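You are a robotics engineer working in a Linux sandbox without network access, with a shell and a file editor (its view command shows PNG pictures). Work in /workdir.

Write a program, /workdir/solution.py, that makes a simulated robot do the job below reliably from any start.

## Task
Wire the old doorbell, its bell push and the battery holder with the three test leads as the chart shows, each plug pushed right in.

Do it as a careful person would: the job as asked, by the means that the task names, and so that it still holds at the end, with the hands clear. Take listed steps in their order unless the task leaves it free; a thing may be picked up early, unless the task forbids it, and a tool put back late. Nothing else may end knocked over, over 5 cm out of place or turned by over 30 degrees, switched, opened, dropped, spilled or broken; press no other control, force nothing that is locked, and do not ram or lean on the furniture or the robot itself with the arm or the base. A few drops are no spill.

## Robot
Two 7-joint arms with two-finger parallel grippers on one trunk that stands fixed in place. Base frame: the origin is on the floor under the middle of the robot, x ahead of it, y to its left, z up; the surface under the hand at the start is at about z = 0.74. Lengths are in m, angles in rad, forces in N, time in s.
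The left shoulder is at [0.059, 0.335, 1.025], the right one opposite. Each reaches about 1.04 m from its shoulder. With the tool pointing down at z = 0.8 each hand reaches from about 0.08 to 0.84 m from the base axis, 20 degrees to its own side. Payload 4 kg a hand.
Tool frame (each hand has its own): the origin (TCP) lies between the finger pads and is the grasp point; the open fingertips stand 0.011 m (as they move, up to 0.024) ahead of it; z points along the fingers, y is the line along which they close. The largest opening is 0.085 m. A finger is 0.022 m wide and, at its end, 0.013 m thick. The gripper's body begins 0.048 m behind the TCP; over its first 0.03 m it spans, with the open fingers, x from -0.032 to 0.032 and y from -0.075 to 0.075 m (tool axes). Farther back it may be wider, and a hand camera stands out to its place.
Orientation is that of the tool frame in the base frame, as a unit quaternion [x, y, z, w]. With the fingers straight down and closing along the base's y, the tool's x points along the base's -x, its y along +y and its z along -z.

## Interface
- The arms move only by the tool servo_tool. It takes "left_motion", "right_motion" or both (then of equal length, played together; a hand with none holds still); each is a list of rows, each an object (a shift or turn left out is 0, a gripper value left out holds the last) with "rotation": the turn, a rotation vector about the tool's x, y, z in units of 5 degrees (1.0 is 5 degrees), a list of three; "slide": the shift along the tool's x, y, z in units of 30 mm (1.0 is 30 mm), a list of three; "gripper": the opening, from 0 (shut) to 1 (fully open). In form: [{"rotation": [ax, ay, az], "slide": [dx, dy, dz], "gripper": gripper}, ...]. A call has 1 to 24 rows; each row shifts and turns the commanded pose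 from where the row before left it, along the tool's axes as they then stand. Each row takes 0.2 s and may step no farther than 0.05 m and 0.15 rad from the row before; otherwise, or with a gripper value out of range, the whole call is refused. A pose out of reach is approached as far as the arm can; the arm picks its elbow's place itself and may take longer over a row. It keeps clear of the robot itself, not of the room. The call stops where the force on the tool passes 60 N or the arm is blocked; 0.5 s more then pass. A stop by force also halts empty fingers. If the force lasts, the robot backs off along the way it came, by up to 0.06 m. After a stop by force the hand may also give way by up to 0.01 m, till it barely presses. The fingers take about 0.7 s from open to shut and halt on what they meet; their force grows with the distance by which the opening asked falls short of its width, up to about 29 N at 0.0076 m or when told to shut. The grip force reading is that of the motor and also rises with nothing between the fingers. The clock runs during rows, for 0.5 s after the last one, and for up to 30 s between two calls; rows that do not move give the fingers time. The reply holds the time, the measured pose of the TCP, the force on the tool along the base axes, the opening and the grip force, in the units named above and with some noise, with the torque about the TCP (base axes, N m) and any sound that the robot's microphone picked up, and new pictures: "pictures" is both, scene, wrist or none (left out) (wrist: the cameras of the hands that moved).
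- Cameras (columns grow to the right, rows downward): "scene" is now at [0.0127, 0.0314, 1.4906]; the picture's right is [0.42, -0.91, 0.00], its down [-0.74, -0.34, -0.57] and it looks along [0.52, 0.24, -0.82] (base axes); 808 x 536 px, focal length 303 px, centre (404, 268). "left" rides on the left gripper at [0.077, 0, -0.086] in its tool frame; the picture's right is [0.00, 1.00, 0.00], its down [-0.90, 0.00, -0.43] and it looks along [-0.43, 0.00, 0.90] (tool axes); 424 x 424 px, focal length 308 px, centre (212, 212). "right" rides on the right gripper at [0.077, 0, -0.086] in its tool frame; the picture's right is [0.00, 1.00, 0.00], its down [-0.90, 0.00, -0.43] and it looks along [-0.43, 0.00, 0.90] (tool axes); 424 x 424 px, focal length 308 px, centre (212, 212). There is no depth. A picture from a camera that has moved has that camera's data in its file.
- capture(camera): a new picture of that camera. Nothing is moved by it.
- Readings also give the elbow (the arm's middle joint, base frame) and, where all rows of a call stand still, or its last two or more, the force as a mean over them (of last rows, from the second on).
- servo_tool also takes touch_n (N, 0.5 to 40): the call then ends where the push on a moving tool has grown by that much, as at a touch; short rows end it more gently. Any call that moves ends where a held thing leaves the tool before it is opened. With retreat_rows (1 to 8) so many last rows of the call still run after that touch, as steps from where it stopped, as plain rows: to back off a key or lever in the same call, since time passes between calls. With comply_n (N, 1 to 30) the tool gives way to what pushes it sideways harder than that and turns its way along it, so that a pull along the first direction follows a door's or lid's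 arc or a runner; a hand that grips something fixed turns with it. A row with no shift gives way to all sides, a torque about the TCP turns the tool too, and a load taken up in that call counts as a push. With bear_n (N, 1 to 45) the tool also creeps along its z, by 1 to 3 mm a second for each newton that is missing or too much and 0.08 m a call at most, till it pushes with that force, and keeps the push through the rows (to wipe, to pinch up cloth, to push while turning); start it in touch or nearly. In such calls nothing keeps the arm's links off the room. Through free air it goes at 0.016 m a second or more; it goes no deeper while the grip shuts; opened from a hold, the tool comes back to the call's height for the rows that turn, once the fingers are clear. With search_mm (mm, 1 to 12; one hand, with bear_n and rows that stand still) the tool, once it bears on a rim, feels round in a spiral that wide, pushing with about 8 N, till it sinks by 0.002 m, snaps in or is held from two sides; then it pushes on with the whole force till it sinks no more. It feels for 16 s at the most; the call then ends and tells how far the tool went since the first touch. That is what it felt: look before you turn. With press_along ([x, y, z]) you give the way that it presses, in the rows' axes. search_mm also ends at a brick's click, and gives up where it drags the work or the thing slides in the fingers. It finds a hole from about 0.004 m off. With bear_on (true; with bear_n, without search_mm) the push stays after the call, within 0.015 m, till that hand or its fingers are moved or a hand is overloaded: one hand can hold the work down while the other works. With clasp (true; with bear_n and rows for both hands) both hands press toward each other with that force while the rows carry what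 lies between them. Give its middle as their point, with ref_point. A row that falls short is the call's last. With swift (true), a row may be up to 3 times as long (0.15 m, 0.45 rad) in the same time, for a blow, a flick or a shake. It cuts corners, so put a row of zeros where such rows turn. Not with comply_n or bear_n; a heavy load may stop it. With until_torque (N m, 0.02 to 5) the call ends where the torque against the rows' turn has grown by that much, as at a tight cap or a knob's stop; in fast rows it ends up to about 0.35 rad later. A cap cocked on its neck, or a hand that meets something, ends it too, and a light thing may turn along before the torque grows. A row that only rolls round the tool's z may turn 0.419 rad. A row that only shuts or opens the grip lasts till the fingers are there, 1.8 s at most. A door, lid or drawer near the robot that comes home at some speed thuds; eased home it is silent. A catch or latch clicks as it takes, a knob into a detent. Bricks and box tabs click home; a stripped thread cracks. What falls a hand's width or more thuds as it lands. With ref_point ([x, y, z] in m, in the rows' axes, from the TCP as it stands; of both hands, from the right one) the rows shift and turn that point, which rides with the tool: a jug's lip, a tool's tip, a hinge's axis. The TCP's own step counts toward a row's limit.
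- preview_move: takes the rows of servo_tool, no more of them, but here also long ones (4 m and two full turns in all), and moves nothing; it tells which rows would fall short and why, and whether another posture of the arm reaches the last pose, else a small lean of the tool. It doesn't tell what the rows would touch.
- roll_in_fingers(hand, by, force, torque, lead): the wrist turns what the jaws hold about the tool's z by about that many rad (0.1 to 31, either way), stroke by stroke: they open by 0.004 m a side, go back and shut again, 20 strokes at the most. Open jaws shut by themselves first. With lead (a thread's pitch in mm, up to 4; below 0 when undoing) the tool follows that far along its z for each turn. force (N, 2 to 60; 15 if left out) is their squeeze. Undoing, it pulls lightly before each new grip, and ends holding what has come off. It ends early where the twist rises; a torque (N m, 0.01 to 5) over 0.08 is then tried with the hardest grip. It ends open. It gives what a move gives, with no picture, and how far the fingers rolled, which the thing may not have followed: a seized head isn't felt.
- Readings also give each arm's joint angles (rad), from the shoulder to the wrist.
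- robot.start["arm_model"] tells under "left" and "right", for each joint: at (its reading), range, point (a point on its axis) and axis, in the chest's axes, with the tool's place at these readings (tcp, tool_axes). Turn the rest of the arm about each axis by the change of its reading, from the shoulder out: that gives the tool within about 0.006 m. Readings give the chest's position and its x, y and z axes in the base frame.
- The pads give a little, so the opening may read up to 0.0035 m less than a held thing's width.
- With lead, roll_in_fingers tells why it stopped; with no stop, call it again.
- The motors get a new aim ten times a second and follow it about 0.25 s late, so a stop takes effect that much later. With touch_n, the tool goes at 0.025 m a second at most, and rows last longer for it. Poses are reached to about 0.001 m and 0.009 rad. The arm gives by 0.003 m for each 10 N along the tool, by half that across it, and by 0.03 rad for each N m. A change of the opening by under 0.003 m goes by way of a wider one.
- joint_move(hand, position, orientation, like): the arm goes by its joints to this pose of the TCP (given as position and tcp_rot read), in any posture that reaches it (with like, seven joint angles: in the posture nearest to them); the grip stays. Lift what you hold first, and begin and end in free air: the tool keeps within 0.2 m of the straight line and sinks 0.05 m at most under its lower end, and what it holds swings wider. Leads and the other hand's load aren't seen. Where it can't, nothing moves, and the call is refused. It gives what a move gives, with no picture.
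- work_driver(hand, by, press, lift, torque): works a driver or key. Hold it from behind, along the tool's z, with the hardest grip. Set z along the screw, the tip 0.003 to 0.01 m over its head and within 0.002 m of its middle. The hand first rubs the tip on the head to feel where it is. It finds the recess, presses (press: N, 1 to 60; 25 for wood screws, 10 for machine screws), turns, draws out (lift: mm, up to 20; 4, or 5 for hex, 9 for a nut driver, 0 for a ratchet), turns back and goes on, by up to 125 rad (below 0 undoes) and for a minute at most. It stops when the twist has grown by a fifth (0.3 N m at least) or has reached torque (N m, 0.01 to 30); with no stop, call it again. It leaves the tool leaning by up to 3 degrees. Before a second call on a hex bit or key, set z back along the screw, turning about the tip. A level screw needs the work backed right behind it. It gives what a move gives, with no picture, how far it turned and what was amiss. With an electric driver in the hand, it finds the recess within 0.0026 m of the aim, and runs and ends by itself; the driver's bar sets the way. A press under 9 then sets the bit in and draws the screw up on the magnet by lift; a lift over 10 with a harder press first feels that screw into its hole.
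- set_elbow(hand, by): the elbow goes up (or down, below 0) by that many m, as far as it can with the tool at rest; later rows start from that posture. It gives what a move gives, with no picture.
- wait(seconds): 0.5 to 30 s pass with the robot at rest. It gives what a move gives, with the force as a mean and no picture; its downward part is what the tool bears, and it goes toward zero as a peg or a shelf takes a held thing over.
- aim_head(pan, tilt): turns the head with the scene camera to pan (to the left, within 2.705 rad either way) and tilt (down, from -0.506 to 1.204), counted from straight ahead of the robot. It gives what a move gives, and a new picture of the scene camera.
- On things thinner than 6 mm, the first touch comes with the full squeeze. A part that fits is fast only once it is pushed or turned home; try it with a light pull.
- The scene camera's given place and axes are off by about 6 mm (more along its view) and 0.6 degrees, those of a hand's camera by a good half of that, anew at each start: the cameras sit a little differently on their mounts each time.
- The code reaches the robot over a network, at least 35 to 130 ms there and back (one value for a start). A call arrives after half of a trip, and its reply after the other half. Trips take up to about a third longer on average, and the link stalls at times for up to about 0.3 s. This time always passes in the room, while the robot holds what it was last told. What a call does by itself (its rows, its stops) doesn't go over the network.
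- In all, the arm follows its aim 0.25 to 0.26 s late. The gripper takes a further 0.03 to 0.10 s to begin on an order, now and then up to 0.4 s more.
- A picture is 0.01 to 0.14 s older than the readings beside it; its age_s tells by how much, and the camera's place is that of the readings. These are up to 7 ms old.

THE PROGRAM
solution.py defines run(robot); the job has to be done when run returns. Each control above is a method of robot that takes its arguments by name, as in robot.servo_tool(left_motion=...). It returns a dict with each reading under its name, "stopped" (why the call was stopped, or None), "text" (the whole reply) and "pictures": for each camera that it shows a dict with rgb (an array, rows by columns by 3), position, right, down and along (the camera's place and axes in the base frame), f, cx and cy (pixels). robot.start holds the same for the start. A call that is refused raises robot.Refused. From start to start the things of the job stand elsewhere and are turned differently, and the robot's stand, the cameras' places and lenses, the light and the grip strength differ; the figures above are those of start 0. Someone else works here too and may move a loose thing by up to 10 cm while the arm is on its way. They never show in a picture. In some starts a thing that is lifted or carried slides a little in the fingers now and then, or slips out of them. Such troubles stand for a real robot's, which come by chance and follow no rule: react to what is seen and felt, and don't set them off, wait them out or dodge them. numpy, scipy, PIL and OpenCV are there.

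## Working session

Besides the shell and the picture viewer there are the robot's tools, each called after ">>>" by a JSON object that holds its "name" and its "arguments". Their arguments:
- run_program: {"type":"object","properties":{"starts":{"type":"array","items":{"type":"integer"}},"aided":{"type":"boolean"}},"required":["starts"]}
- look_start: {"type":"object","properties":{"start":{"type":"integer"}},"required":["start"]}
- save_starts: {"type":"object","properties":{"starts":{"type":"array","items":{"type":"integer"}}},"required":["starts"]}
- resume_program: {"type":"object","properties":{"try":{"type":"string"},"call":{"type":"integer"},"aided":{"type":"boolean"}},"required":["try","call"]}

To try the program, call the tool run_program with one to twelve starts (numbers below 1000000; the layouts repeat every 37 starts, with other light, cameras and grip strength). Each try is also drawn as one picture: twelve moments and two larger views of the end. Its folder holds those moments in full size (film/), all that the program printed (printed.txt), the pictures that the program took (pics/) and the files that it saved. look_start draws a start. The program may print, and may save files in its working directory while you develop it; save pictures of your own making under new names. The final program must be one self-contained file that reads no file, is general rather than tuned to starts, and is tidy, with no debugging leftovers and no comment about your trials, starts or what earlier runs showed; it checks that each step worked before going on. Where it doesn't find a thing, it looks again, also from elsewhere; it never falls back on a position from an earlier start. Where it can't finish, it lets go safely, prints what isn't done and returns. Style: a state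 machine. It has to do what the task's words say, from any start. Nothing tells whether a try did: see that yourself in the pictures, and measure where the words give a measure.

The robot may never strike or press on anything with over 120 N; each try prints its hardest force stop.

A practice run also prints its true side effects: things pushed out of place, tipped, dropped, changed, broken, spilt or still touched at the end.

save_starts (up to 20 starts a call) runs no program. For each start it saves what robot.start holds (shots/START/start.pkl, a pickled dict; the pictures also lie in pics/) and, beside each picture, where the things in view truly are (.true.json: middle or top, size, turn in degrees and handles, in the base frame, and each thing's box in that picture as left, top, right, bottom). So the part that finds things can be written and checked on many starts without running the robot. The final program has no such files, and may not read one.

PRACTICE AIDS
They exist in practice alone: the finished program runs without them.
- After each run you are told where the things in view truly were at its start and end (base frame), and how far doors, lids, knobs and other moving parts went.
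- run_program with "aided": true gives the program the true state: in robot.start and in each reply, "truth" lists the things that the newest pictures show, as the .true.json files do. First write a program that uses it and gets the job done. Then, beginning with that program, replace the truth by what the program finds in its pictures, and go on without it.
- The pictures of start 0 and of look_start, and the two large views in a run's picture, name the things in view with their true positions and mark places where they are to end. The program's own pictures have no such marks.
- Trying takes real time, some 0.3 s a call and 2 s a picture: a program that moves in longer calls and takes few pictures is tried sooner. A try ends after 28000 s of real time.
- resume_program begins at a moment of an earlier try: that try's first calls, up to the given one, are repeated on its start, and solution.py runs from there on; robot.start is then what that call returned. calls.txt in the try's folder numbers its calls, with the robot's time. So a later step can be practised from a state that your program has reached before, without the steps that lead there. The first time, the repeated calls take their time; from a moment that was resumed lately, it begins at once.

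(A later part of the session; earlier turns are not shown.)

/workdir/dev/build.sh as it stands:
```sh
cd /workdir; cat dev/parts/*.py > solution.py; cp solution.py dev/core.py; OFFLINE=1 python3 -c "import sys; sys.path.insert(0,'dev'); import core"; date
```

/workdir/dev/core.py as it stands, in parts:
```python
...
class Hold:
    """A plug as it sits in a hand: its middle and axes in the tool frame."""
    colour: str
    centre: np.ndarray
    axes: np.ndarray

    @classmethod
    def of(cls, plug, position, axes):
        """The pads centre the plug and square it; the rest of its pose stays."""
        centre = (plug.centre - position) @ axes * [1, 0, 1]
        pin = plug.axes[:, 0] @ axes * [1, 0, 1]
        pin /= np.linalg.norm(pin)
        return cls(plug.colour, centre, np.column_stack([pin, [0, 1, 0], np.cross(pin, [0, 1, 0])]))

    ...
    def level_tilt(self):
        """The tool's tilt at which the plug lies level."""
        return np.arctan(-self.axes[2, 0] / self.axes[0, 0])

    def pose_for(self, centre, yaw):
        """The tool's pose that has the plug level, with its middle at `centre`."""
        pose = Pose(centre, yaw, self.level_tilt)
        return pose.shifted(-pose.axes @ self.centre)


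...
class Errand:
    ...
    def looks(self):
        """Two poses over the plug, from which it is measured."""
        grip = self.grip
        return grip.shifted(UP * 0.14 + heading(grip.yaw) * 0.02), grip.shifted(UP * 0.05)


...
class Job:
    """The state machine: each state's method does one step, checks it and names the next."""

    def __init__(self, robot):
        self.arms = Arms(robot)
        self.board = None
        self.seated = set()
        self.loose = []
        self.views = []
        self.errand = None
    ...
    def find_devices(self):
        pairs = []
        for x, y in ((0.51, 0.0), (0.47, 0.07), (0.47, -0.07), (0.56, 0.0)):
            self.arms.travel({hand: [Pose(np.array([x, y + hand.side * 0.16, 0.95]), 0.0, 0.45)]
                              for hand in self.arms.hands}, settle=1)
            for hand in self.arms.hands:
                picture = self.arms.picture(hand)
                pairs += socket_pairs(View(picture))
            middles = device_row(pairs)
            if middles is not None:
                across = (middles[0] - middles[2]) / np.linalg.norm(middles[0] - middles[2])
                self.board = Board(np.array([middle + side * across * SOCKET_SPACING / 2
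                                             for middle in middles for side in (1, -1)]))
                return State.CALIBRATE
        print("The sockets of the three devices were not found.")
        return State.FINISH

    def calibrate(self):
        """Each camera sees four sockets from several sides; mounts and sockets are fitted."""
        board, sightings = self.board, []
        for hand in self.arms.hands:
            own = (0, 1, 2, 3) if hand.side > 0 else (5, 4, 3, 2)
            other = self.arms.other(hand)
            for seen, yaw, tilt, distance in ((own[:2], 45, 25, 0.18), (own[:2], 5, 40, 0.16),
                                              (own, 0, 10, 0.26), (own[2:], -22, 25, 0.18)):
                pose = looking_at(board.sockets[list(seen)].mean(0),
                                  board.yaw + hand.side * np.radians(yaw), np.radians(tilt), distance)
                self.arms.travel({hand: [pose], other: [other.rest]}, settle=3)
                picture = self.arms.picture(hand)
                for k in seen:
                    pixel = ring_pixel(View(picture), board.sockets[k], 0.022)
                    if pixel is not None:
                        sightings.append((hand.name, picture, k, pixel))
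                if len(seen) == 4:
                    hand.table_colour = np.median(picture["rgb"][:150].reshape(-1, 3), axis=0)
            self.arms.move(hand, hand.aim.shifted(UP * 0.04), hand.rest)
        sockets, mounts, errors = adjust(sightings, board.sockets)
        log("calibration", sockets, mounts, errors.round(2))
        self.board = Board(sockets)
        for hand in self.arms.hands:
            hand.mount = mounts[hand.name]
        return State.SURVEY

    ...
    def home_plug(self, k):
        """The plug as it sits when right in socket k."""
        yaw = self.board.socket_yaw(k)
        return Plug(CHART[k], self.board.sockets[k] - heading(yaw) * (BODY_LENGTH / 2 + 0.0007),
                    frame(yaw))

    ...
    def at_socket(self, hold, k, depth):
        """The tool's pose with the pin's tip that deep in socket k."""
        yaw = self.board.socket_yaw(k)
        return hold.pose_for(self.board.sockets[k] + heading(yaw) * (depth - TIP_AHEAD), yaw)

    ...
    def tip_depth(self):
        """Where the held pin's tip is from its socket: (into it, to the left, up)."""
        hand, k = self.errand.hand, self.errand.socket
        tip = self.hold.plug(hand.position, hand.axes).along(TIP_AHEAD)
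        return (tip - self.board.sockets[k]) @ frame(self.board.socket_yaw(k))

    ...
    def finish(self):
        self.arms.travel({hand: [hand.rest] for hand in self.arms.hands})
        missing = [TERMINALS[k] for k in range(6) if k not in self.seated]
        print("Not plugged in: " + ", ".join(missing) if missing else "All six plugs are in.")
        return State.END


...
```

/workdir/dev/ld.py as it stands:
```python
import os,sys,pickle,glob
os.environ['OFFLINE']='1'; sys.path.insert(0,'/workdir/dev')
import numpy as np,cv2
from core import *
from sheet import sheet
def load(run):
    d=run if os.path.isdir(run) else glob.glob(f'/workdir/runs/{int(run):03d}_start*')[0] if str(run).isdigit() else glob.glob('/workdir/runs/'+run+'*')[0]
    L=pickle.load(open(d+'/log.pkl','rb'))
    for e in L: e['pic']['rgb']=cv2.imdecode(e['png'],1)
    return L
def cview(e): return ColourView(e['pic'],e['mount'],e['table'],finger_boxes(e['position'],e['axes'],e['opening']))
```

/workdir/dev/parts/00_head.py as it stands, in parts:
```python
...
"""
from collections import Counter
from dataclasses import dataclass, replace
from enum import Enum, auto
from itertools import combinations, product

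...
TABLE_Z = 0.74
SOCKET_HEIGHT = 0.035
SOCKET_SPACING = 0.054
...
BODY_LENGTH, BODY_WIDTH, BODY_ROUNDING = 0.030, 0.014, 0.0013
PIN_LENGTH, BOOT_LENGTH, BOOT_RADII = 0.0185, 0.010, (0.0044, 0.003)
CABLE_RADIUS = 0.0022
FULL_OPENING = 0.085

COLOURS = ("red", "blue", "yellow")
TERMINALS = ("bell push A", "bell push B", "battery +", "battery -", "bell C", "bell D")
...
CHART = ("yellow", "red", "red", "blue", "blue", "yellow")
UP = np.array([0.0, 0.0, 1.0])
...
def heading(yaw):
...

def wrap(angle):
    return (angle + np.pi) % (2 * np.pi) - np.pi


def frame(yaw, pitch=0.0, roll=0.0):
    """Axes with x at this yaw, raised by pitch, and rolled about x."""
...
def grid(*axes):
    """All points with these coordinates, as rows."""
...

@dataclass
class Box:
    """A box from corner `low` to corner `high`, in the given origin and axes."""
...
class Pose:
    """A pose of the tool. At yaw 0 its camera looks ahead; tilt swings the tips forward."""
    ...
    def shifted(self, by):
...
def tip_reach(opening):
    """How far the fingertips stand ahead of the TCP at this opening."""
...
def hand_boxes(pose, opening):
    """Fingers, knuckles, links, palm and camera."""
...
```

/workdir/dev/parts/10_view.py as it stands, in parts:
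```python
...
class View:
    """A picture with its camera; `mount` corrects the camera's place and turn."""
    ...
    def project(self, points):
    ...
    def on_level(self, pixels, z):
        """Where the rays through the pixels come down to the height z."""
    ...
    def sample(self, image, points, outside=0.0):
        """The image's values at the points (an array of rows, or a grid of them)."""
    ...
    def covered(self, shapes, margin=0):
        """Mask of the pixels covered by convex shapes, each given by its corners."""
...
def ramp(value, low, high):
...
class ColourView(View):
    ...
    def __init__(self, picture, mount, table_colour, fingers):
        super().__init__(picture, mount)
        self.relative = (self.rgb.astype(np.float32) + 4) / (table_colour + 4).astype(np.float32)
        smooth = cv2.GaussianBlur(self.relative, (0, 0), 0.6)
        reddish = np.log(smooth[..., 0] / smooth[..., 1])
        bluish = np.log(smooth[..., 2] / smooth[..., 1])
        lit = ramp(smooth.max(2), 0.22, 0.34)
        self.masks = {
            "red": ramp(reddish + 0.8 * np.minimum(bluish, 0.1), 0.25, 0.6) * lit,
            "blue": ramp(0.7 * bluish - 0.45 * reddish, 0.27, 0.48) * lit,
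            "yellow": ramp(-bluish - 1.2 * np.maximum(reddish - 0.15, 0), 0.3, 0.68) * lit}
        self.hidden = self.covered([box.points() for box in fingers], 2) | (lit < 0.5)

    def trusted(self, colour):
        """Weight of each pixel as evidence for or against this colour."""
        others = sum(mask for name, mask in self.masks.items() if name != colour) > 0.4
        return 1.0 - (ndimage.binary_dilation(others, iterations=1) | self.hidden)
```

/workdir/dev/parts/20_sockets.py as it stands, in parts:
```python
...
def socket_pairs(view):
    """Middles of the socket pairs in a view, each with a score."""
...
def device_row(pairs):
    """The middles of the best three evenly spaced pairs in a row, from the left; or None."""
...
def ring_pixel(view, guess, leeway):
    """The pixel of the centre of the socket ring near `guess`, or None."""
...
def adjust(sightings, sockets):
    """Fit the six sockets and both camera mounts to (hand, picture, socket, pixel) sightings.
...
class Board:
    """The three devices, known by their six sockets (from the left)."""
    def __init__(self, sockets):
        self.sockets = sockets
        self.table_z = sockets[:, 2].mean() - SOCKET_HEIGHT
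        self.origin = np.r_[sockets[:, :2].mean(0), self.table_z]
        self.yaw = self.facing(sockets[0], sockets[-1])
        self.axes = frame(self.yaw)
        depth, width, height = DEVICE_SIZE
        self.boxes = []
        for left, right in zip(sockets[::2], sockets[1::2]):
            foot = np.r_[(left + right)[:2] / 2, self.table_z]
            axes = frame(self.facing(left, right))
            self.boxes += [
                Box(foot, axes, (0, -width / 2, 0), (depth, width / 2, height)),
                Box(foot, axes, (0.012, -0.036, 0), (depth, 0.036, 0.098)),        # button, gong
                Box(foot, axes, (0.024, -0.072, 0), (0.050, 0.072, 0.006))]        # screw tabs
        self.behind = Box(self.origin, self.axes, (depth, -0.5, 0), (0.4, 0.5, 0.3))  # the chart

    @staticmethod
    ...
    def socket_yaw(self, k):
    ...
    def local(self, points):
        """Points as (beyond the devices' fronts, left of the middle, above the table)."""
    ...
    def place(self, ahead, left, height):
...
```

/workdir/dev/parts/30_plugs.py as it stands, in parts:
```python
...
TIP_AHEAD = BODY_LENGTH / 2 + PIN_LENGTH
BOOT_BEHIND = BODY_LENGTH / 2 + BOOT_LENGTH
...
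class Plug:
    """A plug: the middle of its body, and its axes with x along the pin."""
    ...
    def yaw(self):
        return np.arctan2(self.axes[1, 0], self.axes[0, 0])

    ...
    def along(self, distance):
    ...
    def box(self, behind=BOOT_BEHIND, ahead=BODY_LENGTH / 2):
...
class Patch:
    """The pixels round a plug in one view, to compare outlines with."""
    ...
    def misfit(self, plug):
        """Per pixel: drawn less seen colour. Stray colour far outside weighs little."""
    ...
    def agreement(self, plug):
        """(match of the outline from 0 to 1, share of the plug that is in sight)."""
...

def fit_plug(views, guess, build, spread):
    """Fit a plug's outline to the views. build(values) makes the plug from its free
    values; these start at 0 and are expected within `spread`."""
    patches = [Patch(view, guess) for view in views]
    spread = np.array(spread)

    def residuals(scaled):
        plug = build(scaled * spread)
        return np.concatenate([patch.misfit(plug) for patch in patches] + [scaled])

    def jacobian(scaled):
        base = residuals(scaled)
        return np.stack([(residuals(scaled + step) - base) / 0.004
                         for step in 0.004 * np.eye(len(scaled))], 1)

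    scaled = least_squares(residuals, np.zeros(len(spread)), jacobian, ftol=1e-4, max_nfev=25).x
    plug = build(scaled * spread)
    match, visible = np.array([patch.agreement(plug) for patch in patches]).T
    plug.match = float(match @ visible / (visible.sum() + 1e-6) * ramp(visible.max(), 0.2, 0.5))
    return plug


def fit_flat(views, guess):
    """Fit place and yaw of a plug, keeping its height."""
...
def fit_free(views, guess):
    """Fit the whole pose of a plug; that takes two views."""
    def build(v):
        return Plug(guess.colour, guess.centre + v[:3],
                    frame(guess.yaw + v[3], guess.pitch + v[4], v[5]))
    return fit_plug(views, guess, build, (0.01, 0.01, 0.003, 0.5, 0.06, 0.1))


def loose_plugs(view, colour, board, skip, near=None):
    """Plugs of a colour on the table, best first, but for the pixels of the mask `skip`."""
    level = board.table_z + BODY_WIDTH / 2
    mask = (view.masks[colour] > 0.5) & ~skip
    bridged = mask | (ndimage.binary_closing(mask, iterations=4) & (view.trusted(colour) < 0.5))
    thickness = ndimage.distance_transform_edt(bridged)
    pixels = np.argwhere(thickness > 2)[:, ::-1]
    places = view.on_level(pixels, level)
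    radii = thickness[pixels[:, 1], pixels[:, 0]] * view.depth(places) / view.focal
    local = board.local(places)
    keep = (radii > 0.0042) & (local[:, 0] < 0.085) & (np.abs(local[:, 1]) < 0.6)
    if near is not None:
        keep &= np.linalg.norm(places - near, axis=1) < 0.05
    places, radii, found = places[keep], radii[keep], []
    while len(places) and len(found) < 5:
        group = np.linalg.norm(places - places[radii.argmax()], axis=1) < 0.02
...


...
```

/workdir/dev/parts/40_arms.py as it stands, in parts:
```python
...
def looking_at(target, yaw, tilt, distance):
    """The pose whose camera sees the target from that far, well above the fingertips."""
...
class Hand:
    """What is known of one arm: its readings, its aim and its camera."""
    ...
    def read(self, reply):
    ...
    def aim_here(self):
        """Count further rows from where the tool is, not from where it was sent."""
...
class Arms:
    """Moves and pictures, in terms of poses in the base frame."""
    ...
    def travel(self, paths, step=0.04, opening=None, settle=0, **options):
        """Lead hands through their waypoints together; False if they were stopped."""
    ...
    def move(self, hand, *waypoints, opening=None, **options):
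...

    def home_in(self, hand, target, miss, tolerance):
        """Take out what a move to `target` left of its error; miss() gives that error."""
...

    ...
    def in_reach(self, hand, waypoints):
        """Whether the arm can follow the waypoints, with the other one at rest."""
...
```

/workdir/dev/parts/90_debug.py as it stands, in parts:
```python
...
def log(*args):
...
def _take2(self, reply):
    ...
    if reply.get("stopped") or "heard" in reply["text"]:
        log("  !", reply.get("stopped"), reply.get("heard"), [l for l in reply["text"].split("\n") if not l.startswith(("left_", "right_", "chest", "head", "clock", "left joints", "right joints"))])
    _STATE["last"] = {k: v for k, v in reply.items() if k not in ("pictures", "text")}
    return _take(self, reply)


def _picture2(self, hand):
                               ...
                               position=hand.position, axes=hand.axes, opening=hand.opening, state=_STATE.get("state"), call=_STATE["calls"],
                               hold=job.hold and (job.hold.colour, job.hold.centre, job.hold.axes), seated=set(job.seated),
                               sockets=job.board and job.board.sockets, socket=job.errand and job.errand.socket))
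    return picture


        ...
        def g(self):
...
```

View /workdir/view/a.png

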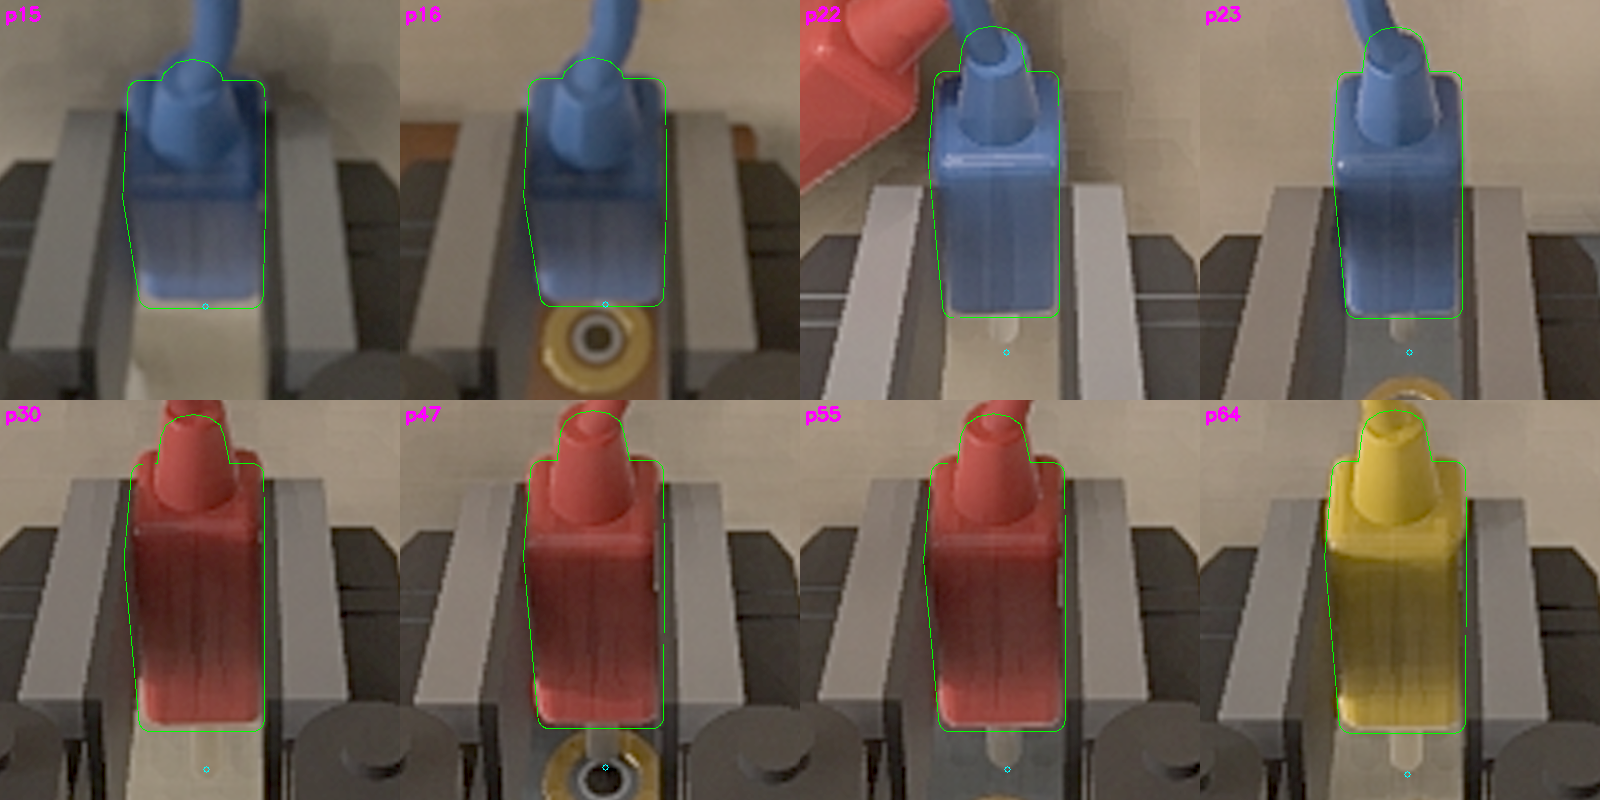

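>>> {"name": "resume_program", "arguments": {"try": "011_start3", "call": 141}}

```text
start 3: the program ran to its end; ended at 304 s after 19 calls; force stops 0; side effects: none; picture: runs/012_start3/film.png
truly, at the start (base frame, m): red test lead middle [0.553, -0.039, 0.743]; red test plug middle [0.627, 0.033, 0.747], turned -84.0 degrees; red test plug middle [0.663, -0.08, 0.747], turned -82.0 degrees; blue test lead middle [0.588, 0.168, 0.743]; blue test plug middle [0.682, 0.226, 0.747], turned -91.0 degrees; blue test plug middle [0.679, 0.106, 0.747], turned -91.0 degrees; yellow test lead middle [0.529, 0.111, 0.742]; yellow test plug middle [0.688, 0.343, 0.747], turned -93.0 degrees; yellow test plug middle [0.658, -0.139, 0.747], turned -97.0 degrees
truly, at the end (base frame, m): red test lead middle [0.594, 0.096, 0.743]; red test plug middle [0.696, 0.189, 0.747], turned -73.0 degrees; red test plug middle [0.644, -0.038, 0.747], turned -138.0 degrees; blue test lead middle [0.613, -0.08, 0.758]; blue test plug middle [0.696, -0.007, 0.748], turned -86.0 degrees; blue test plug middle [0.712, -0.143, 0.776], turned -90.0 degrees; yellow test lead middle [0.529, 0.111, 0.742]; yellow test plug middle [0.688, 0.343, 0.747], turned -93.0 degrees; yellow test plug middle [0.658, -0.139, 0.747], turned -97.0 degrees; wiring chart middle [0.948, 0.117, 0.873], turned -78.0 degrees
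start 231.0 [673.   51.  791.9] [0.2, -0.5, -0.1] [0.18, 0.15, 0.11] 0.0 []
back 232.3 [663.3  51.  792. ] [0.9, 0.1, -0.2] [0.2, -0.32, 0.27] 0.0 []
shift 233.7 [663.1  50.9 789.4] [0.0, -0.3, 0.9] [0.32, -0.11, 0.11] 0.0 []
fwd 235.1 [666.6  49.2 788.9] [0.1, -0.4, 0.0] [-0.16, 0.13, -0.16] 0.0 []
search 249.6 [703.6  56.4 796.1] [-9.4, -0.9, 1.4] [-6.63, 0.18, 0.17] 0.0 ['the left tool went since the first touch: [0.0002, 0.0077, 0.0074]']
wait 250.7 [703.6  56.4 796.1] [-9.2, -1.0, -0.1] [-9.43, -0.87, -0.06] 0.0 []
out 252.8 [690.2  60.3 802.7] [-0.2, 0.7, -0.1] [-0.26, 0.28, -0.12] 0.0 []
back 254.2 [680.6  60.1 802.7] [1.2, -0.1, 1.5] [-0.38, -0.42, 0.11] 0.0 []
shift 255.5 [680.5  59.9 807.6] [-0.2, 1.0, -0.4] [0.04, -0.02, 0.25] 0.0 []
fwd 256.9 [684.2  60.5 806.4] [-0.2, 1.0, 0.5] [0.34, -0.24, 0.05] 0.0 []
search 275.0 [703.6  57.  814.6] [-10.1, 5.3, 3.6] [-7.5, 1.71, 0.27] 0.0 ['the left tool went since the first touch: [0.0001, -0.0034, 0.0084]']
wait 276.1 [703.6  57.  814.6] [-9.6, 4.5, 2.4] [-9.51, 4.89, 2.49] 0.0 []
out 278.2 [685.7  54.7 815.5] [-0.1, -0.3, -0.1] [0.04, -0.66, -0.07] 0.0 []
back 279.6 [677.  54. 816.] [0.8, -0.3, -0.3] [0.1, -0.03, -0.05] 0.0 []
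shift 281.0 [676.9  54.9 811.4] [-0.6, -0.5, -0.2] [0.22, 0.08, -0.07] 0.0 []
fwd 282.3 [680.2  54.8 811.4] [0.8, -0.3, 0.7] [-0.04, -0.14, -0.08] 0.0 []
search 300.9 [703.4  55.9 814.4] [-9.3, 10.0, 3.1] [-7.49, 5.12, 1.46] 0.0 ['the left tool went since the first touch: [0.0, 0.0013, 0.0027]']
wait 301.9 [703.4  55.9 814.4] [-9.1, 9.5, 3.1] [-9.5, 9.83, 2.75] 0.0 []
out 304.1 [685.3  48.3 817.3] [-0.4, -0.8, 0.4] [-0.17, 0.06, 0.04] 0.0 []
```

```bash
cd /workdir/dev/parts && python3 - <<'E'
import re
p='00_head.py';s=open(p).read()
s=s.replace("SOCKET_HEIGHT = 0.035","SOCKET_HEIGHT = 0.036")
s=s.replace("from collections import Counter\n","from collections import Counter\nfrom copy import copy\n")
s=s.replace("FULL_OPENING = 0.085\n","FULL_OPENING = 0.085\nTABLE_DEPTH = 0.29                       # from the devices' fronts to the near edge\n")
s=s.replace('''def wrap(angle):''','''def bearing(vector):
    return np.arctan2(vector[1], vector[0])


def unit(vector):
    return vector / (np.linalg.norm(vector) + 1e-12)


def wrap(angle):''')
open(p,'w').write(s)

p='10_view.py';s=open(p).read()
a=s.index('        self.hidden = self.covered')
s=s[:a]+'''        self.hidden = self.covered([box.points() for box in fingers], 2) | (lit < 0.5)
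        self.others = {colour: ndimage.binary_dilation(
            sum(mask for name, mask in self.masks.items() if name != colour) > 0.4)
            for colour in COLOURS}

    def trusted(self, colour):
        """Weight of each pixel as evidence for or against this colour."""
        return 1.0 - (self.others[colour] | self.hidden)

    def without(self, boxes):
        """This view with what the boxes cover taken as unseen."""
        view, cover = copy(self), self.covered([box.points() for box in boxes], 1)
        view.hidden = self.hidden | cover
        view.masks = {colour: mask * ~cover for colour, mask in self.masks.items()}
        return view
'''
open(p,'w').write(s)

p='30_plugs.py';s=open(p).read()
a=s.index('def loose_plugs')
s=s[:a]+'''def fit_along(views, home):
    """Fit how far a plug stands out of its socket; `home` is its pose when right in."""
    def build(v):
        return replace(start, centre=start.centre + start.axes @ [v[0], v[1], v[2]])
    trials = [replace(home, centre=home.along(-gap)) for gap in (0.0, 0.006, 0.012, 0.018)]
    start = max(trials, key=lambda trial: match_in(views, trial))
    return fit_plug(views, start, build, (0.005, 0.0002, 0.0001))


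def match_in(views, plug):
    return overall_match([Patch(view, plug) for view in views], plug)


def plug_guesses(view, colour, board):
    """Where the colour is as thick as a plug in this view, as plugs flat on the table."""
    mask = view.masks[colour] > 0.5
    bridged = mask | (ndimage.binary_closing(mask, iterations=4) & (view.trusted(colour) < 0.5))
    thickness = ndimage.distance_transform_edt(bridged)
    pixels = np.argwhere(thickness > 2)[:, ::-1]
    places = view.on_level(pixels, board.table_z + BODY_WIDTH / 2)
    radii = thickness[pixels[:, 1], pixels[:, 0]] * view.depth(places) / view.focal
    ahead, left, _ = board.local(places).T
    keep = (radii > 0.0042) & (ahead < 0.085) & (ahead > -0.36) & (np.abs(left) < 0.55)
    places, radii, guesses = places[keep], radii[keep], []
    while len(places) and len(guesses) < 5:
        group = np.linalg.norm(places - places[radii.argmax()], axis=1) < 0.02
        middle = places[group & (radii > 0.75 * radii.max())].mean(0)
        places, radii = places[~group], radii[~group]
        turned = [Plug(colour, middle, frame(yaw)) for yaw in np.radians(np.arange(0, 180, 15))]
        patch = Patch(view, turned[0])
        guesses.append(min(turned, key=lambda trial: np.sum(patch.misfit(trial) ** 2)))
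    return guesses


def tail_share(views, plug):
    """How much more of its colour lies behind the plug, at the cable, than at the pin."""
    def coloured(distance):
        points = plug.centre + grid(distance, np.arange(-2, 3) * 0.002, [0.0]) @ plug.axes.T
        return np.mean([view.sample(view.masks[plug.colour], points).mean() for view in views])
    reach = np.array([0.024, 0.028, 0.032])
    return coloured(-reach) - coloured(reach)


def settle_plug(views, guess):
    """The best fit near a guess: flat on the table, or resting on something."""
    flat = fit_flat(views, guess)
    if len(views) < 2:
        return flat
    raised = [replace(flat, centre=view.on_level(view.project(guess.centre), guess.centre[2] + up))
              for view in views[:2] for up in (0.003, 0.008, 0.014)]
    free = fit_free(views, max([flat] + raised, key=lambda trial: match_in(views, trial)))
    is_raised = free.centre[2] > flat.centre[2] + 0.0015 and free.match > flat.match
    return free if is_raised else flat


def loose_plugs(views, colour, board):
    """The plugs of a colour that lie on the table, best first."""
    found = []
    for view in views:
        for guess in plug_guesses(view, colour, board):
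            if any(plug.match > 0.7 and np.linalg.norm(plug.centre - guess.centre) < 0.012
                   for plug in found):
                continue
            ends = [fit_flat([view], replace(guess, axes=frame(guess.yaw + turn)))
                    for turn in (0, np.pi)]
            if max(end.match for end in ends) > 0.5:
                ends = [fit_flat(views, end) for end in ends]
                best = max(ends, key=lambda end: end.match + 0.3 * tail_share(views, end))
                found.append(best if best.match > 0.82 else settle_plug(views, best))
    kept = []
    for plug in sorted(found, key=lambda plug: -plug.match):
        if plug.match > 0.58 and all(np.linalg.norm(plug.centre - other.centre) > 0.0135
                                     for other in kept):
            kept.append(plug)
    return kept


# ---------------------------------------------------------------- cables

def lies_over(views, upper, lower):
    """By how many crossings the lead of colour `upper` seems to lie over the other."""
    votes = 0
    for view in views:
        masks = [view.masks[colour] > 0.4 for colour in (upper, lower)]
        pieces = [ndimage.label(mask, np.ones((3, 3)))[0] for mask in masks]
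        near = [ndimage.binary_dilation(mask, iterations=3) for mask in masks]
        contacts, count = ndimage.label(ndimage.binary_dilation(near[0] & near[1], iterations=2))
        for contact in range(1, count + 1):
            top, bottom = (np.count_nonzero(np.bincount(piece[contacts == contact])[1:] > 5)
                           for piece in pieces)
            votes += np.sign(bottom - top) * (top > 0 and bottom > 0)
    return votes / len(views)


def trace_cable(views, plug, table_z, step=0.006, count=22):
    """Follow the cable from the plug's boot: its points, and how well each one is seen."""
    images = [np.where(view.trusted(plug.colour) > 0.5,
                       cv2.GaussianBlur(view.masks[plug.colour], (0, 0), 1.2), 0.3)
              for view in views]
    choices = grid(np.radians(np.arange(-30, 31, 7.5)), (-0.002, -0.001, 0, 0.001, 0.002))
    paths = np.r_[plug.along(-BOOT_BEHIND), 1.0][None, None]
    yaws, scores = np.array([plug.yaw + np.pi]), np.zeros(1)
    for _ in range(count):
        parent, choice = np.divmod(np.arange(len(paths) * len(choices)), len(choices))
        turn, rise = choices[choice].T
        yaws = yaws[parent] + turn
        points = paths[parent, -1, :3] + np.c_[step * np.cos(yaws), step * np.sin(yaws), rise]
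        points[:, 2] = np.maximum(points[:, 2], table_z + CABLE_RADIUS)
        seen = np.mean([view.sample(image, points, 0.3) for view, image in zip(views, images)], 0)
        scores = scores[parent] + seen - 0.5 * turn ** 2 - (points[:, 2] - table_z)
        order = np.argsort(-scores)
        _, first = np.unique(np.round(points[order] / 0.001), axis=0, return_index=True)
        best = order[np.sort(first)[:120]]
        paths = np.concatenate([paths[parent[best]], np.c_[points, seen][best, None]], 1)
        yaws, scores = yaws[best], scores[best]
    return paths[0, :, :3], paths[0, :, 3]


class Clutter:
    """Where other leads may be in space, next to a part of one that is to be gripped."""

    def __init__(self, views, colour, own_box):
        self.views, self.images = views, []
        for view in views:
            own = view.masks[colour] * ~view.covered([own_box.points()], 2)
            rest = sum(mask for name, mask in view.masks.items() if name != colour)
            self.images.append(np.float32(np.where(view.hidden, 2.0, np.minimum(own + rest, 1))))

    def volume_in(self, box, step=0.002):
        """Cubic mm of the box that are coloured in every view, of two or more, that shows them."""
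        points = box.points(step)
        values = np.array([view.sample(image, points, 2.0)
                           for view, image in zip(self.views, self.images)])
        filled = (values.min(0) > 0.4) & ((values < 1.01).sum(0) >= 2)
        return filled.mean() * np.abs(np.prod(np.subtract(box.high, box.low))) * 1e9
'''
s=s.replace('''    match, visible = np.array([patch.agreement(plug) for patch in patches]).T
    plug.match = float(match @ visible / (visible.sum() + 1e-6) * ramp(visible.max(), 0.2, 0.5))
    return plug
''','''    plug.match = overall_match(patches, plug)
    return plug
''')
s=s.replace('''def fit_plug(views''','''def overall_match(patches, plug):
    match, visible = np.array([patch.agreement(plug) for patch in patches]).T
    return float(match @ visible / (visible.sum() + 1e-6) * ramp(visible.max(), 0.2, 0.5))


def fit_plug(views''')
s=s.replace("return np.arctan2(self.axes[1, 0], self.axes[0, 0])","return bearing(self.axes[:, 0])")
s=s.replace("(0.01, 0.01, 0.003, 0.5, 0.06, 0.1))","(0.01, 0.01, 0.003, 0.5, 0.06, 0.1))")
open(p,'w').write(s)

p='20_sockets.py';s=open(p).read()
s=s.replace('''        self.behind = Box(self.origin, self.axes, (depth, -0.5, 0), (0.4, 0.5, 0.3))  # the chart
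''','''        self.housings = self.boxes[::3] + self.boxes[1::3]
        self.boxes.append(Box(self.origin, self.axes, (0.09, -0.5, 0), (0.4, 0.5, 0.3)))  # the chart
''')
open(p,'w').write(s)
E
cat > 45_plan.py <<'E'


# ---------------------------------------------------------------- planning

GRIP_OPENING, LOOK_OPENING, TUG_OPENING = 0.0215, 0.045, 0.017
CARRY_HEIGHT = 0.062
STAND_OFF = 0.016
MAX_STRETCH = 0.965
LOOP_DEPTH = 0.17            # how far a short lead's loop, with a margin, hangs out from its sockets
TILTS = np.radians([8, 14, 20, 26, 32, 38])
SEAT_SHIFTS = np.array([-1, -4, 1.5, -7, -10, -13]) / 1000
PARK_SHIFTS = np.concatenate([SEAT_SHIFTS, np.array([5, 9, 13, -16]) / 1000])


@dataclass
class Hold:
    """A plug as it sits in a hand: its middle and axes in the tool frame."""
    colour: str
    centre: np.ndarray
    axes: np.ndarray

    @classmethod
    def of(cls, plug, tool):
        """The pads centre the plug and square it; the rest of its pose stays."""
        centre = (plug.centre - tool.position) @ tool.axes * [1, 0, 1]
        pin = unit(plug.axes[:, 0] @ tool.axes * [1, 0, 1])
        return cls(plug.colour, centre, np.column_stack([pin, [0, 1, 0], np.cross(pin, [0, 1, 0])]))

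    def plug(self, tool):
        return Plug(self.colour, tool.position + tool.axes @ self.centre, tool.axes @ self.axes)

    def slid(self, x, z, turn):
        """This hold after a slide between the pads, which adds `turn` to its level tilt."""
        return Hold(self.colour, self.centre + [x, 0, z], frame(0, -turn) @ self.axes)

    @property
    def level_tilt(self):
        """The tool's tilt at which the plug lies level."""
        return np.arctan2(self.axes[2, 0], -self.axes[0, 0])

    @property
    def fit_to_push(self):
        """Whether the plug can go right in before the hand meets the device."""
        front = (np.array([-0.011, 0, tip_reach(BODY_WIDTH)]) - self.centre) @ self.axes[:, 0]
        return 0 < self.level_tilt < np.radians(45) and -0.011 < front < BODY_LENGTH / 2 - 0.0005

    def pose_for(self, centre, yaw):
        """The tool's pose that has the plug level, with its middle at `centre`."""
        pose = Pose(centre, yaw, self.level_tilt)
        return pose.shifted(-pose.axes @ self.centre)


@dataclass
class Errand:
    """A plug that one hand takes to socket k, or only to a better spot on the table."""
    plug: Plug
    k: int
    hand: Hand
    tilt: float
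    shift: float             # of the pads along the plug, from its middle
    spot: Plug = None
    lift: float = 0.0        # of the fingertips, to clear a cable on the table
    covered: bool = False    # by a cable, so that it is drawn out backwards

    @property
    def grip(self):
        pose = Pose(self.plug.along(self.shift), self.plug.yaw, self.tilt + self.plug.pitch)
        rise = 0.0013 + self.lift - BODY_WIDTH / 2 + 0.011 * np.sin(self.tilt)
        return pose.shifted(UP * rise - pose.axes[:, 2] * tip_reach(BODY_WIDTH))

    @property
    def approach(self):
        return self.grip.shifted(-self.grip.axes[:, 2] * 0.04)

    @property
    def looks(self):
        """Two poses over the plug, from which it is measured."""
        grip = self.grip
        return grip.shifted(UP * 0.14 + heading(grip.yaw) * 0.02), grip.shifted(UP * 0.055)


class Bench:
    """What is known of the work, and the moves that it allows."""

    def __init__(self, board, hands):
        self.board, self.hands = board, hands
        self.seated = set()
        self.loose = []
        self.views = []

    # -- sockets and seated leads

    def home_plug(self, k):
        """The plug as it sits when right in socket k."""
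        yaw = self.board.socket_yaw(k)
        return Plug(CHART[k], self.board.sockets[k] - heading(yaw) * (BODY_LENGTH / 2 + 0.0012),
                    frame(yaw))

    def at_socket(self, hold, k, depth):
        """The tool's pose with the pin's tip that deep in socket k."""
        yaw = self.board.socket_yaw(k)
        return hold.pose_for(self.board.sockets[k] + heading(yaw) * (depth - TIP_AHEAD), yaw)

    def sockets_of(self, colour):
        return [k for k in range(6) if CHART[k] == colour]

    def free_sockets(self, colour):
        return [k for k in self.sockets_of(colour) if k not in self.seated]

    def under_loop(self, colour, point):
        """Whether the point lies under the lead of this colour once that is plugged in."""
        ahead, left, _ = self.board.local(point)
        first, second = self.board.local(self.board.sockets[self.sockets_of(colour)])[:, 1]
        if colour == "yellow":
            return ahead > -LOOP_DEPTH and min(abs(left - first), abs(left - second)) < 0.03
        return ahead > -LOOP_DEPTH and second - 0.03 < left < first + 0.03

    def trapped(self, colour, point):
        """Whether the point lies in the loop of another short lead that is plugged in."""
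        return any(other != colour and not self.free_sockets(other) and self.under_loop(other, point)
                   for other in ("red", "blue"))

    def table_view(self, view):
        return view.without(self.board.housings + [self.home_plug(k).box() for k in self.seated])

    # -- the order of the work

    def next_plugs(self, colour):
        """(plug, socket) for the plugs of a lead that may go in next."""
        plugs = sorted((plug for plug in self.loose if plug.colour == colour),
                       key=lambda plug: -self.board.local(plug.centre)[1])
        free = self.free_sockets(colour)
        if len(plugs) == 1:
            free.sort(key=lambda k: np.linalg.norm(self.board.sockets[k] - plugs[0].centre))
        return list(zip(plugs, free))

    def leading(self, colour):
        """The (plug, socket) to begin a lead with: a short one is drawn out to its outer socket."""
        pairs = self.next_plugs(colour)
        if colour != "yellow" and len(pairs) == 2:
            return [max(pairs, key=lambda pair: abs(pair[1] - 2.5))]
        return pairs

    def in_the_way(self, colour):
        """(plug, socket) for the plugs that this short lead's loop would shut in."""
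        if colour == "yellow" or len(self.free_sockets(colour)) < 2:
            return []
        return [(plug, k) for other in COLOURS if other != colour for plug, k in self.leading(other)
                if self.under_loop(colour, plug.centre)]

    def rank(self, plug, k):
        """Lower goes first: a begun short lead, the long lead, then the upper short lead."""
        colour = plug.colour
        begun = len(self.free_sockets(colour)) == 1
        if colour == "yellow":
            outside = abs(self.board.local(plug.centre)[1])
            return 1.5 - outside
        if begun:
            return 0.0
        other = "red" if colour == "blue" else "blue"
        below = len(self.free_sockets(other)) == 2 and lies_over(self.views, other, colour) > 0.2
        behind = (plug, k) not in self.leading(colour)
        return 2.0 + 0.3 * bool(self.in_the_way(colour)) + 0.6 * below + 4.0 * behind

    # -- room for the hand

    def clearance(self, pose, opening, plug):
        """The least gap from the hand to the devices and to all plugs but this one."""
        boxes = hand_boxes(pose, opening)
        surface = np.concatenate([box.points(0.012) for box in boxes])
        gaps = [box.distance(surface).min() - 0.002 for box in self.board.boxes]
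        for other in self.loose + [self.home_plug(k) for k in self.seated]:
            if 0.012 < np.linalg.norm(other.centre - plug.centre) and \
                    np.linalg.norm(other.centre - pose.position) < 0.12:
                points = np.concatenate([other.box(BODY_LENGTH / 2).points(0.004),
                                         [other.along(-0.021), other.along(0.02)]])
                gaps += [box.distance(points).min() for box in boxes]
        return min(gaps)

    def has_room(self, errand):
        return (self.clearance(errand.grip, GRIP_OPENING, errand.plug) > 0.0005
                and self.clearance(errand.looks[1], LOOK_OPENING, errand.plug) > 0.0)

    def spot_cost(self, spot):
        """How bad a place on the table is for a plug to wait in."""
        ahead, left, _ = self.board.local(spot.centre)
        if not -TABLE_DEPTH + 0.05 < ahead < -0.06 or abs(left) > 0.38:
            return np.inf
        for k in set(self.sockets_of(spot.colour)) & self.seated:
            span = np.linalg.norm(spot.centre - self.board.sockets[k])
            if span > (0.58 if spot.colour == "yellow" else 0.27):
                return np.inf
        cost = sum((1.0 if other == "yellow" else 3.0) * self.under_loop(other, spot.centre)
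                   for other in COLOURS if other != spot.colour)
        points = Box(spot.centre, spot.axes, (-0.025, -0.028, -0.003), (0.035, 0.028, -0.003))
        return cost + 6.0 * np.mean([view.sample(np.float32(view.others[spot.colour]),
                                                 points.points(0.003)) for view in self.views])

    # -- errands

    def route(self, errand, hold, start):
        """Waypoints from the grip to just before the socket, or just over the spot."""
        board, held = self.board, hold.plug(start)
        points = [start.shifted(UP * 0.012)]
        if errand.covered:
            points = [start.shifted(UP * 0.004), start.shifted(UP * 0.006 - heading(start.yaw) * 0.035)]
        if errand.spot is not None:
            over = hold.pose_for(errand.spot.centre + UP * 0.018, errand.spot.yaw)
            return points + [points[-1].shifted(UP * 0.008), over]
        ahead, left, _ = board.local(hold.plug(points[-1]).centre)
        points.append(hold.pose_for(board.place(min(ahead, -0.075), left, CARRY_HEIGHT), start.yaw))
        yaw, front = board.socket_yaw(errand.k), self.at_socket(hold, errand.k, -STAND_OFF)
        other = {"red": "blue", "blue": "red"}.get(held.colour)
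        if other and len(self.free_sockets(held.colour)) == 2 and not self.free_sockets(other):
            beyond = board.local(board.sockets[errand.k])[1] * 1.5
            points.append(hold.pose_for(board.place(-0.085, beyond, CARRY_HEIGHT), yaw))
        return points + [front.shifted(UP * (CARRY_HEIGHT - SOCKET_HEIGHT) - heading(yaw) * 0.024),
                         front]

    def path(self, errand):
        """All the poses that the errand takes the hand through."""
        grip = errand.grip
        hold = Hold.of(errand.plug, grip)
        pushed = [] if errand.spot else [self.at_socket(hold, errand.k, PIN_LENGTH + 0.008)]
        return [*errand.looks, grip, *self.route(errand, hold, grip), *pushed]

    def effort(self, errand):
        stretch = max(errand.hand.stretch(pose) for pose in self.path(errand))
        if stretch > MAX_STRETCH:
            return np.inf
        return (10 * max(stretch - 0.88, 0) + 2 * abs(errand.tilt - np.radians(14))
                + 0.5 * max(-errand.hand.side * errand.plug.yaw, 0) + 40 * abs(errand.shift + 0.001))

    def errands(self, plug, k, spot=None):
        """The ways to take the plug to socket k or to a spot, the easiest first."""
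        options = []
        for tilt in TILTS:
            trials = (Errand(plug, k, self.hands[0], tilt, shift, spot)
                      for shift in (PARK_SHIFTS if spot else SEAT_SHIFTS))
            errand = next(filter(self.has_room, trials), None)
            if errand:
                options += [replace(errand, hand=hand) for hand in self.hands]
        ranked = sorted(((self.effort(errand), n) for n, errand in enumerate(options)))
        return [options[n] for effort, n in ranked if effort < np.inf]

    def parking_spots(self, plug, k):
        """Places near the plug from which a hand can take it on to socket k, the best first."""
        _, left, _ = self.board.local(plug.centre)
        ranked = []
        for ahead, aside in grid(np.arange(-0.23, -0.07, 0.02), np.arange(-0.21, 0.22, 0.03)):
            centre = self.board.place(ahead, left + aside, BODY_WIDTH / 2)
            spot = Plug(plug.colour, centre, frame(np.clip(plug.yaw, -0.35, 0.35)))
            way = np.linalg.norm(centre - plug.centre)
            if way > 0.025:
                ranked.append((self.spot_cost(spot) + 6 * way + 3 * abs(aside), len(ranked), spot))
        for cost, _, spot in sorted(ranked):
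            if cost < np.inf and min(self.effort(Errand(spot, k, hand, tilt, -0.001))
                                     for hand, tilt in product(self.hands, TILTS[1:5])) < 1.2:
                yield spot

    def best_grip(self, errand, views):
        """The errand with the pads where cables hinder them least, and how much they do."""
        clutter = Clutter(views, errand.plug.colour, errand.plug.box(0.034))
        options = []
        for shift, lift in product(PARK_SHIFTS if errand.spot else SEAT_SHIFTS, (0.0, 0.004)):
            trial = replace(errand, shift=shift, lift=lift)
            if self.has_room(trial):
                hindrance = clutter.volume_in(swept(trial.grip, GRIP_OPENING))
                options.append((hindrance + 3000 * abs(shift + 0.001) + 4000 * lift,
                                len(options), hindrance, trial))
        if not options:
            return errand, np.inf
        _, _, hindrance, best = min(options)
        above = Box(best.plug.centre, best.plug.axes, (-0.015, -0.008, 0.005), (0.035, 0.008, 0.04))
        return replace(best, covered=clutter.volume_in(above) > 40), hindrance

    def tugs(self, plug, views):
        """Ways to draw the plug into the open by its cable: (hand, grip, end), the best first."""
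        cable, seen = trace_cable(views, plug, self.board.table_z)
        options = []
        for n in range(3, len(cable) - 2, 2):
            point, yaw = cable[n], bearing(cable[n - 2] - cable[n + 2])
            if seen[n - 1:n + 2].min() < 0.45:
                continue
            tips = max(point[2] - 0.006, self.board.table_z + 0.0004)
            grip = Pose(np.r_[point[:2], tips + tip_reach(0.004)], yaw)
            own = Box(point, frame(yaw), (-0.03, -0.005, -0.004), (0.03, 0.005, 0.004))
            cost = (0.04 * n + 3 * self.trapped(plug.colour, point)
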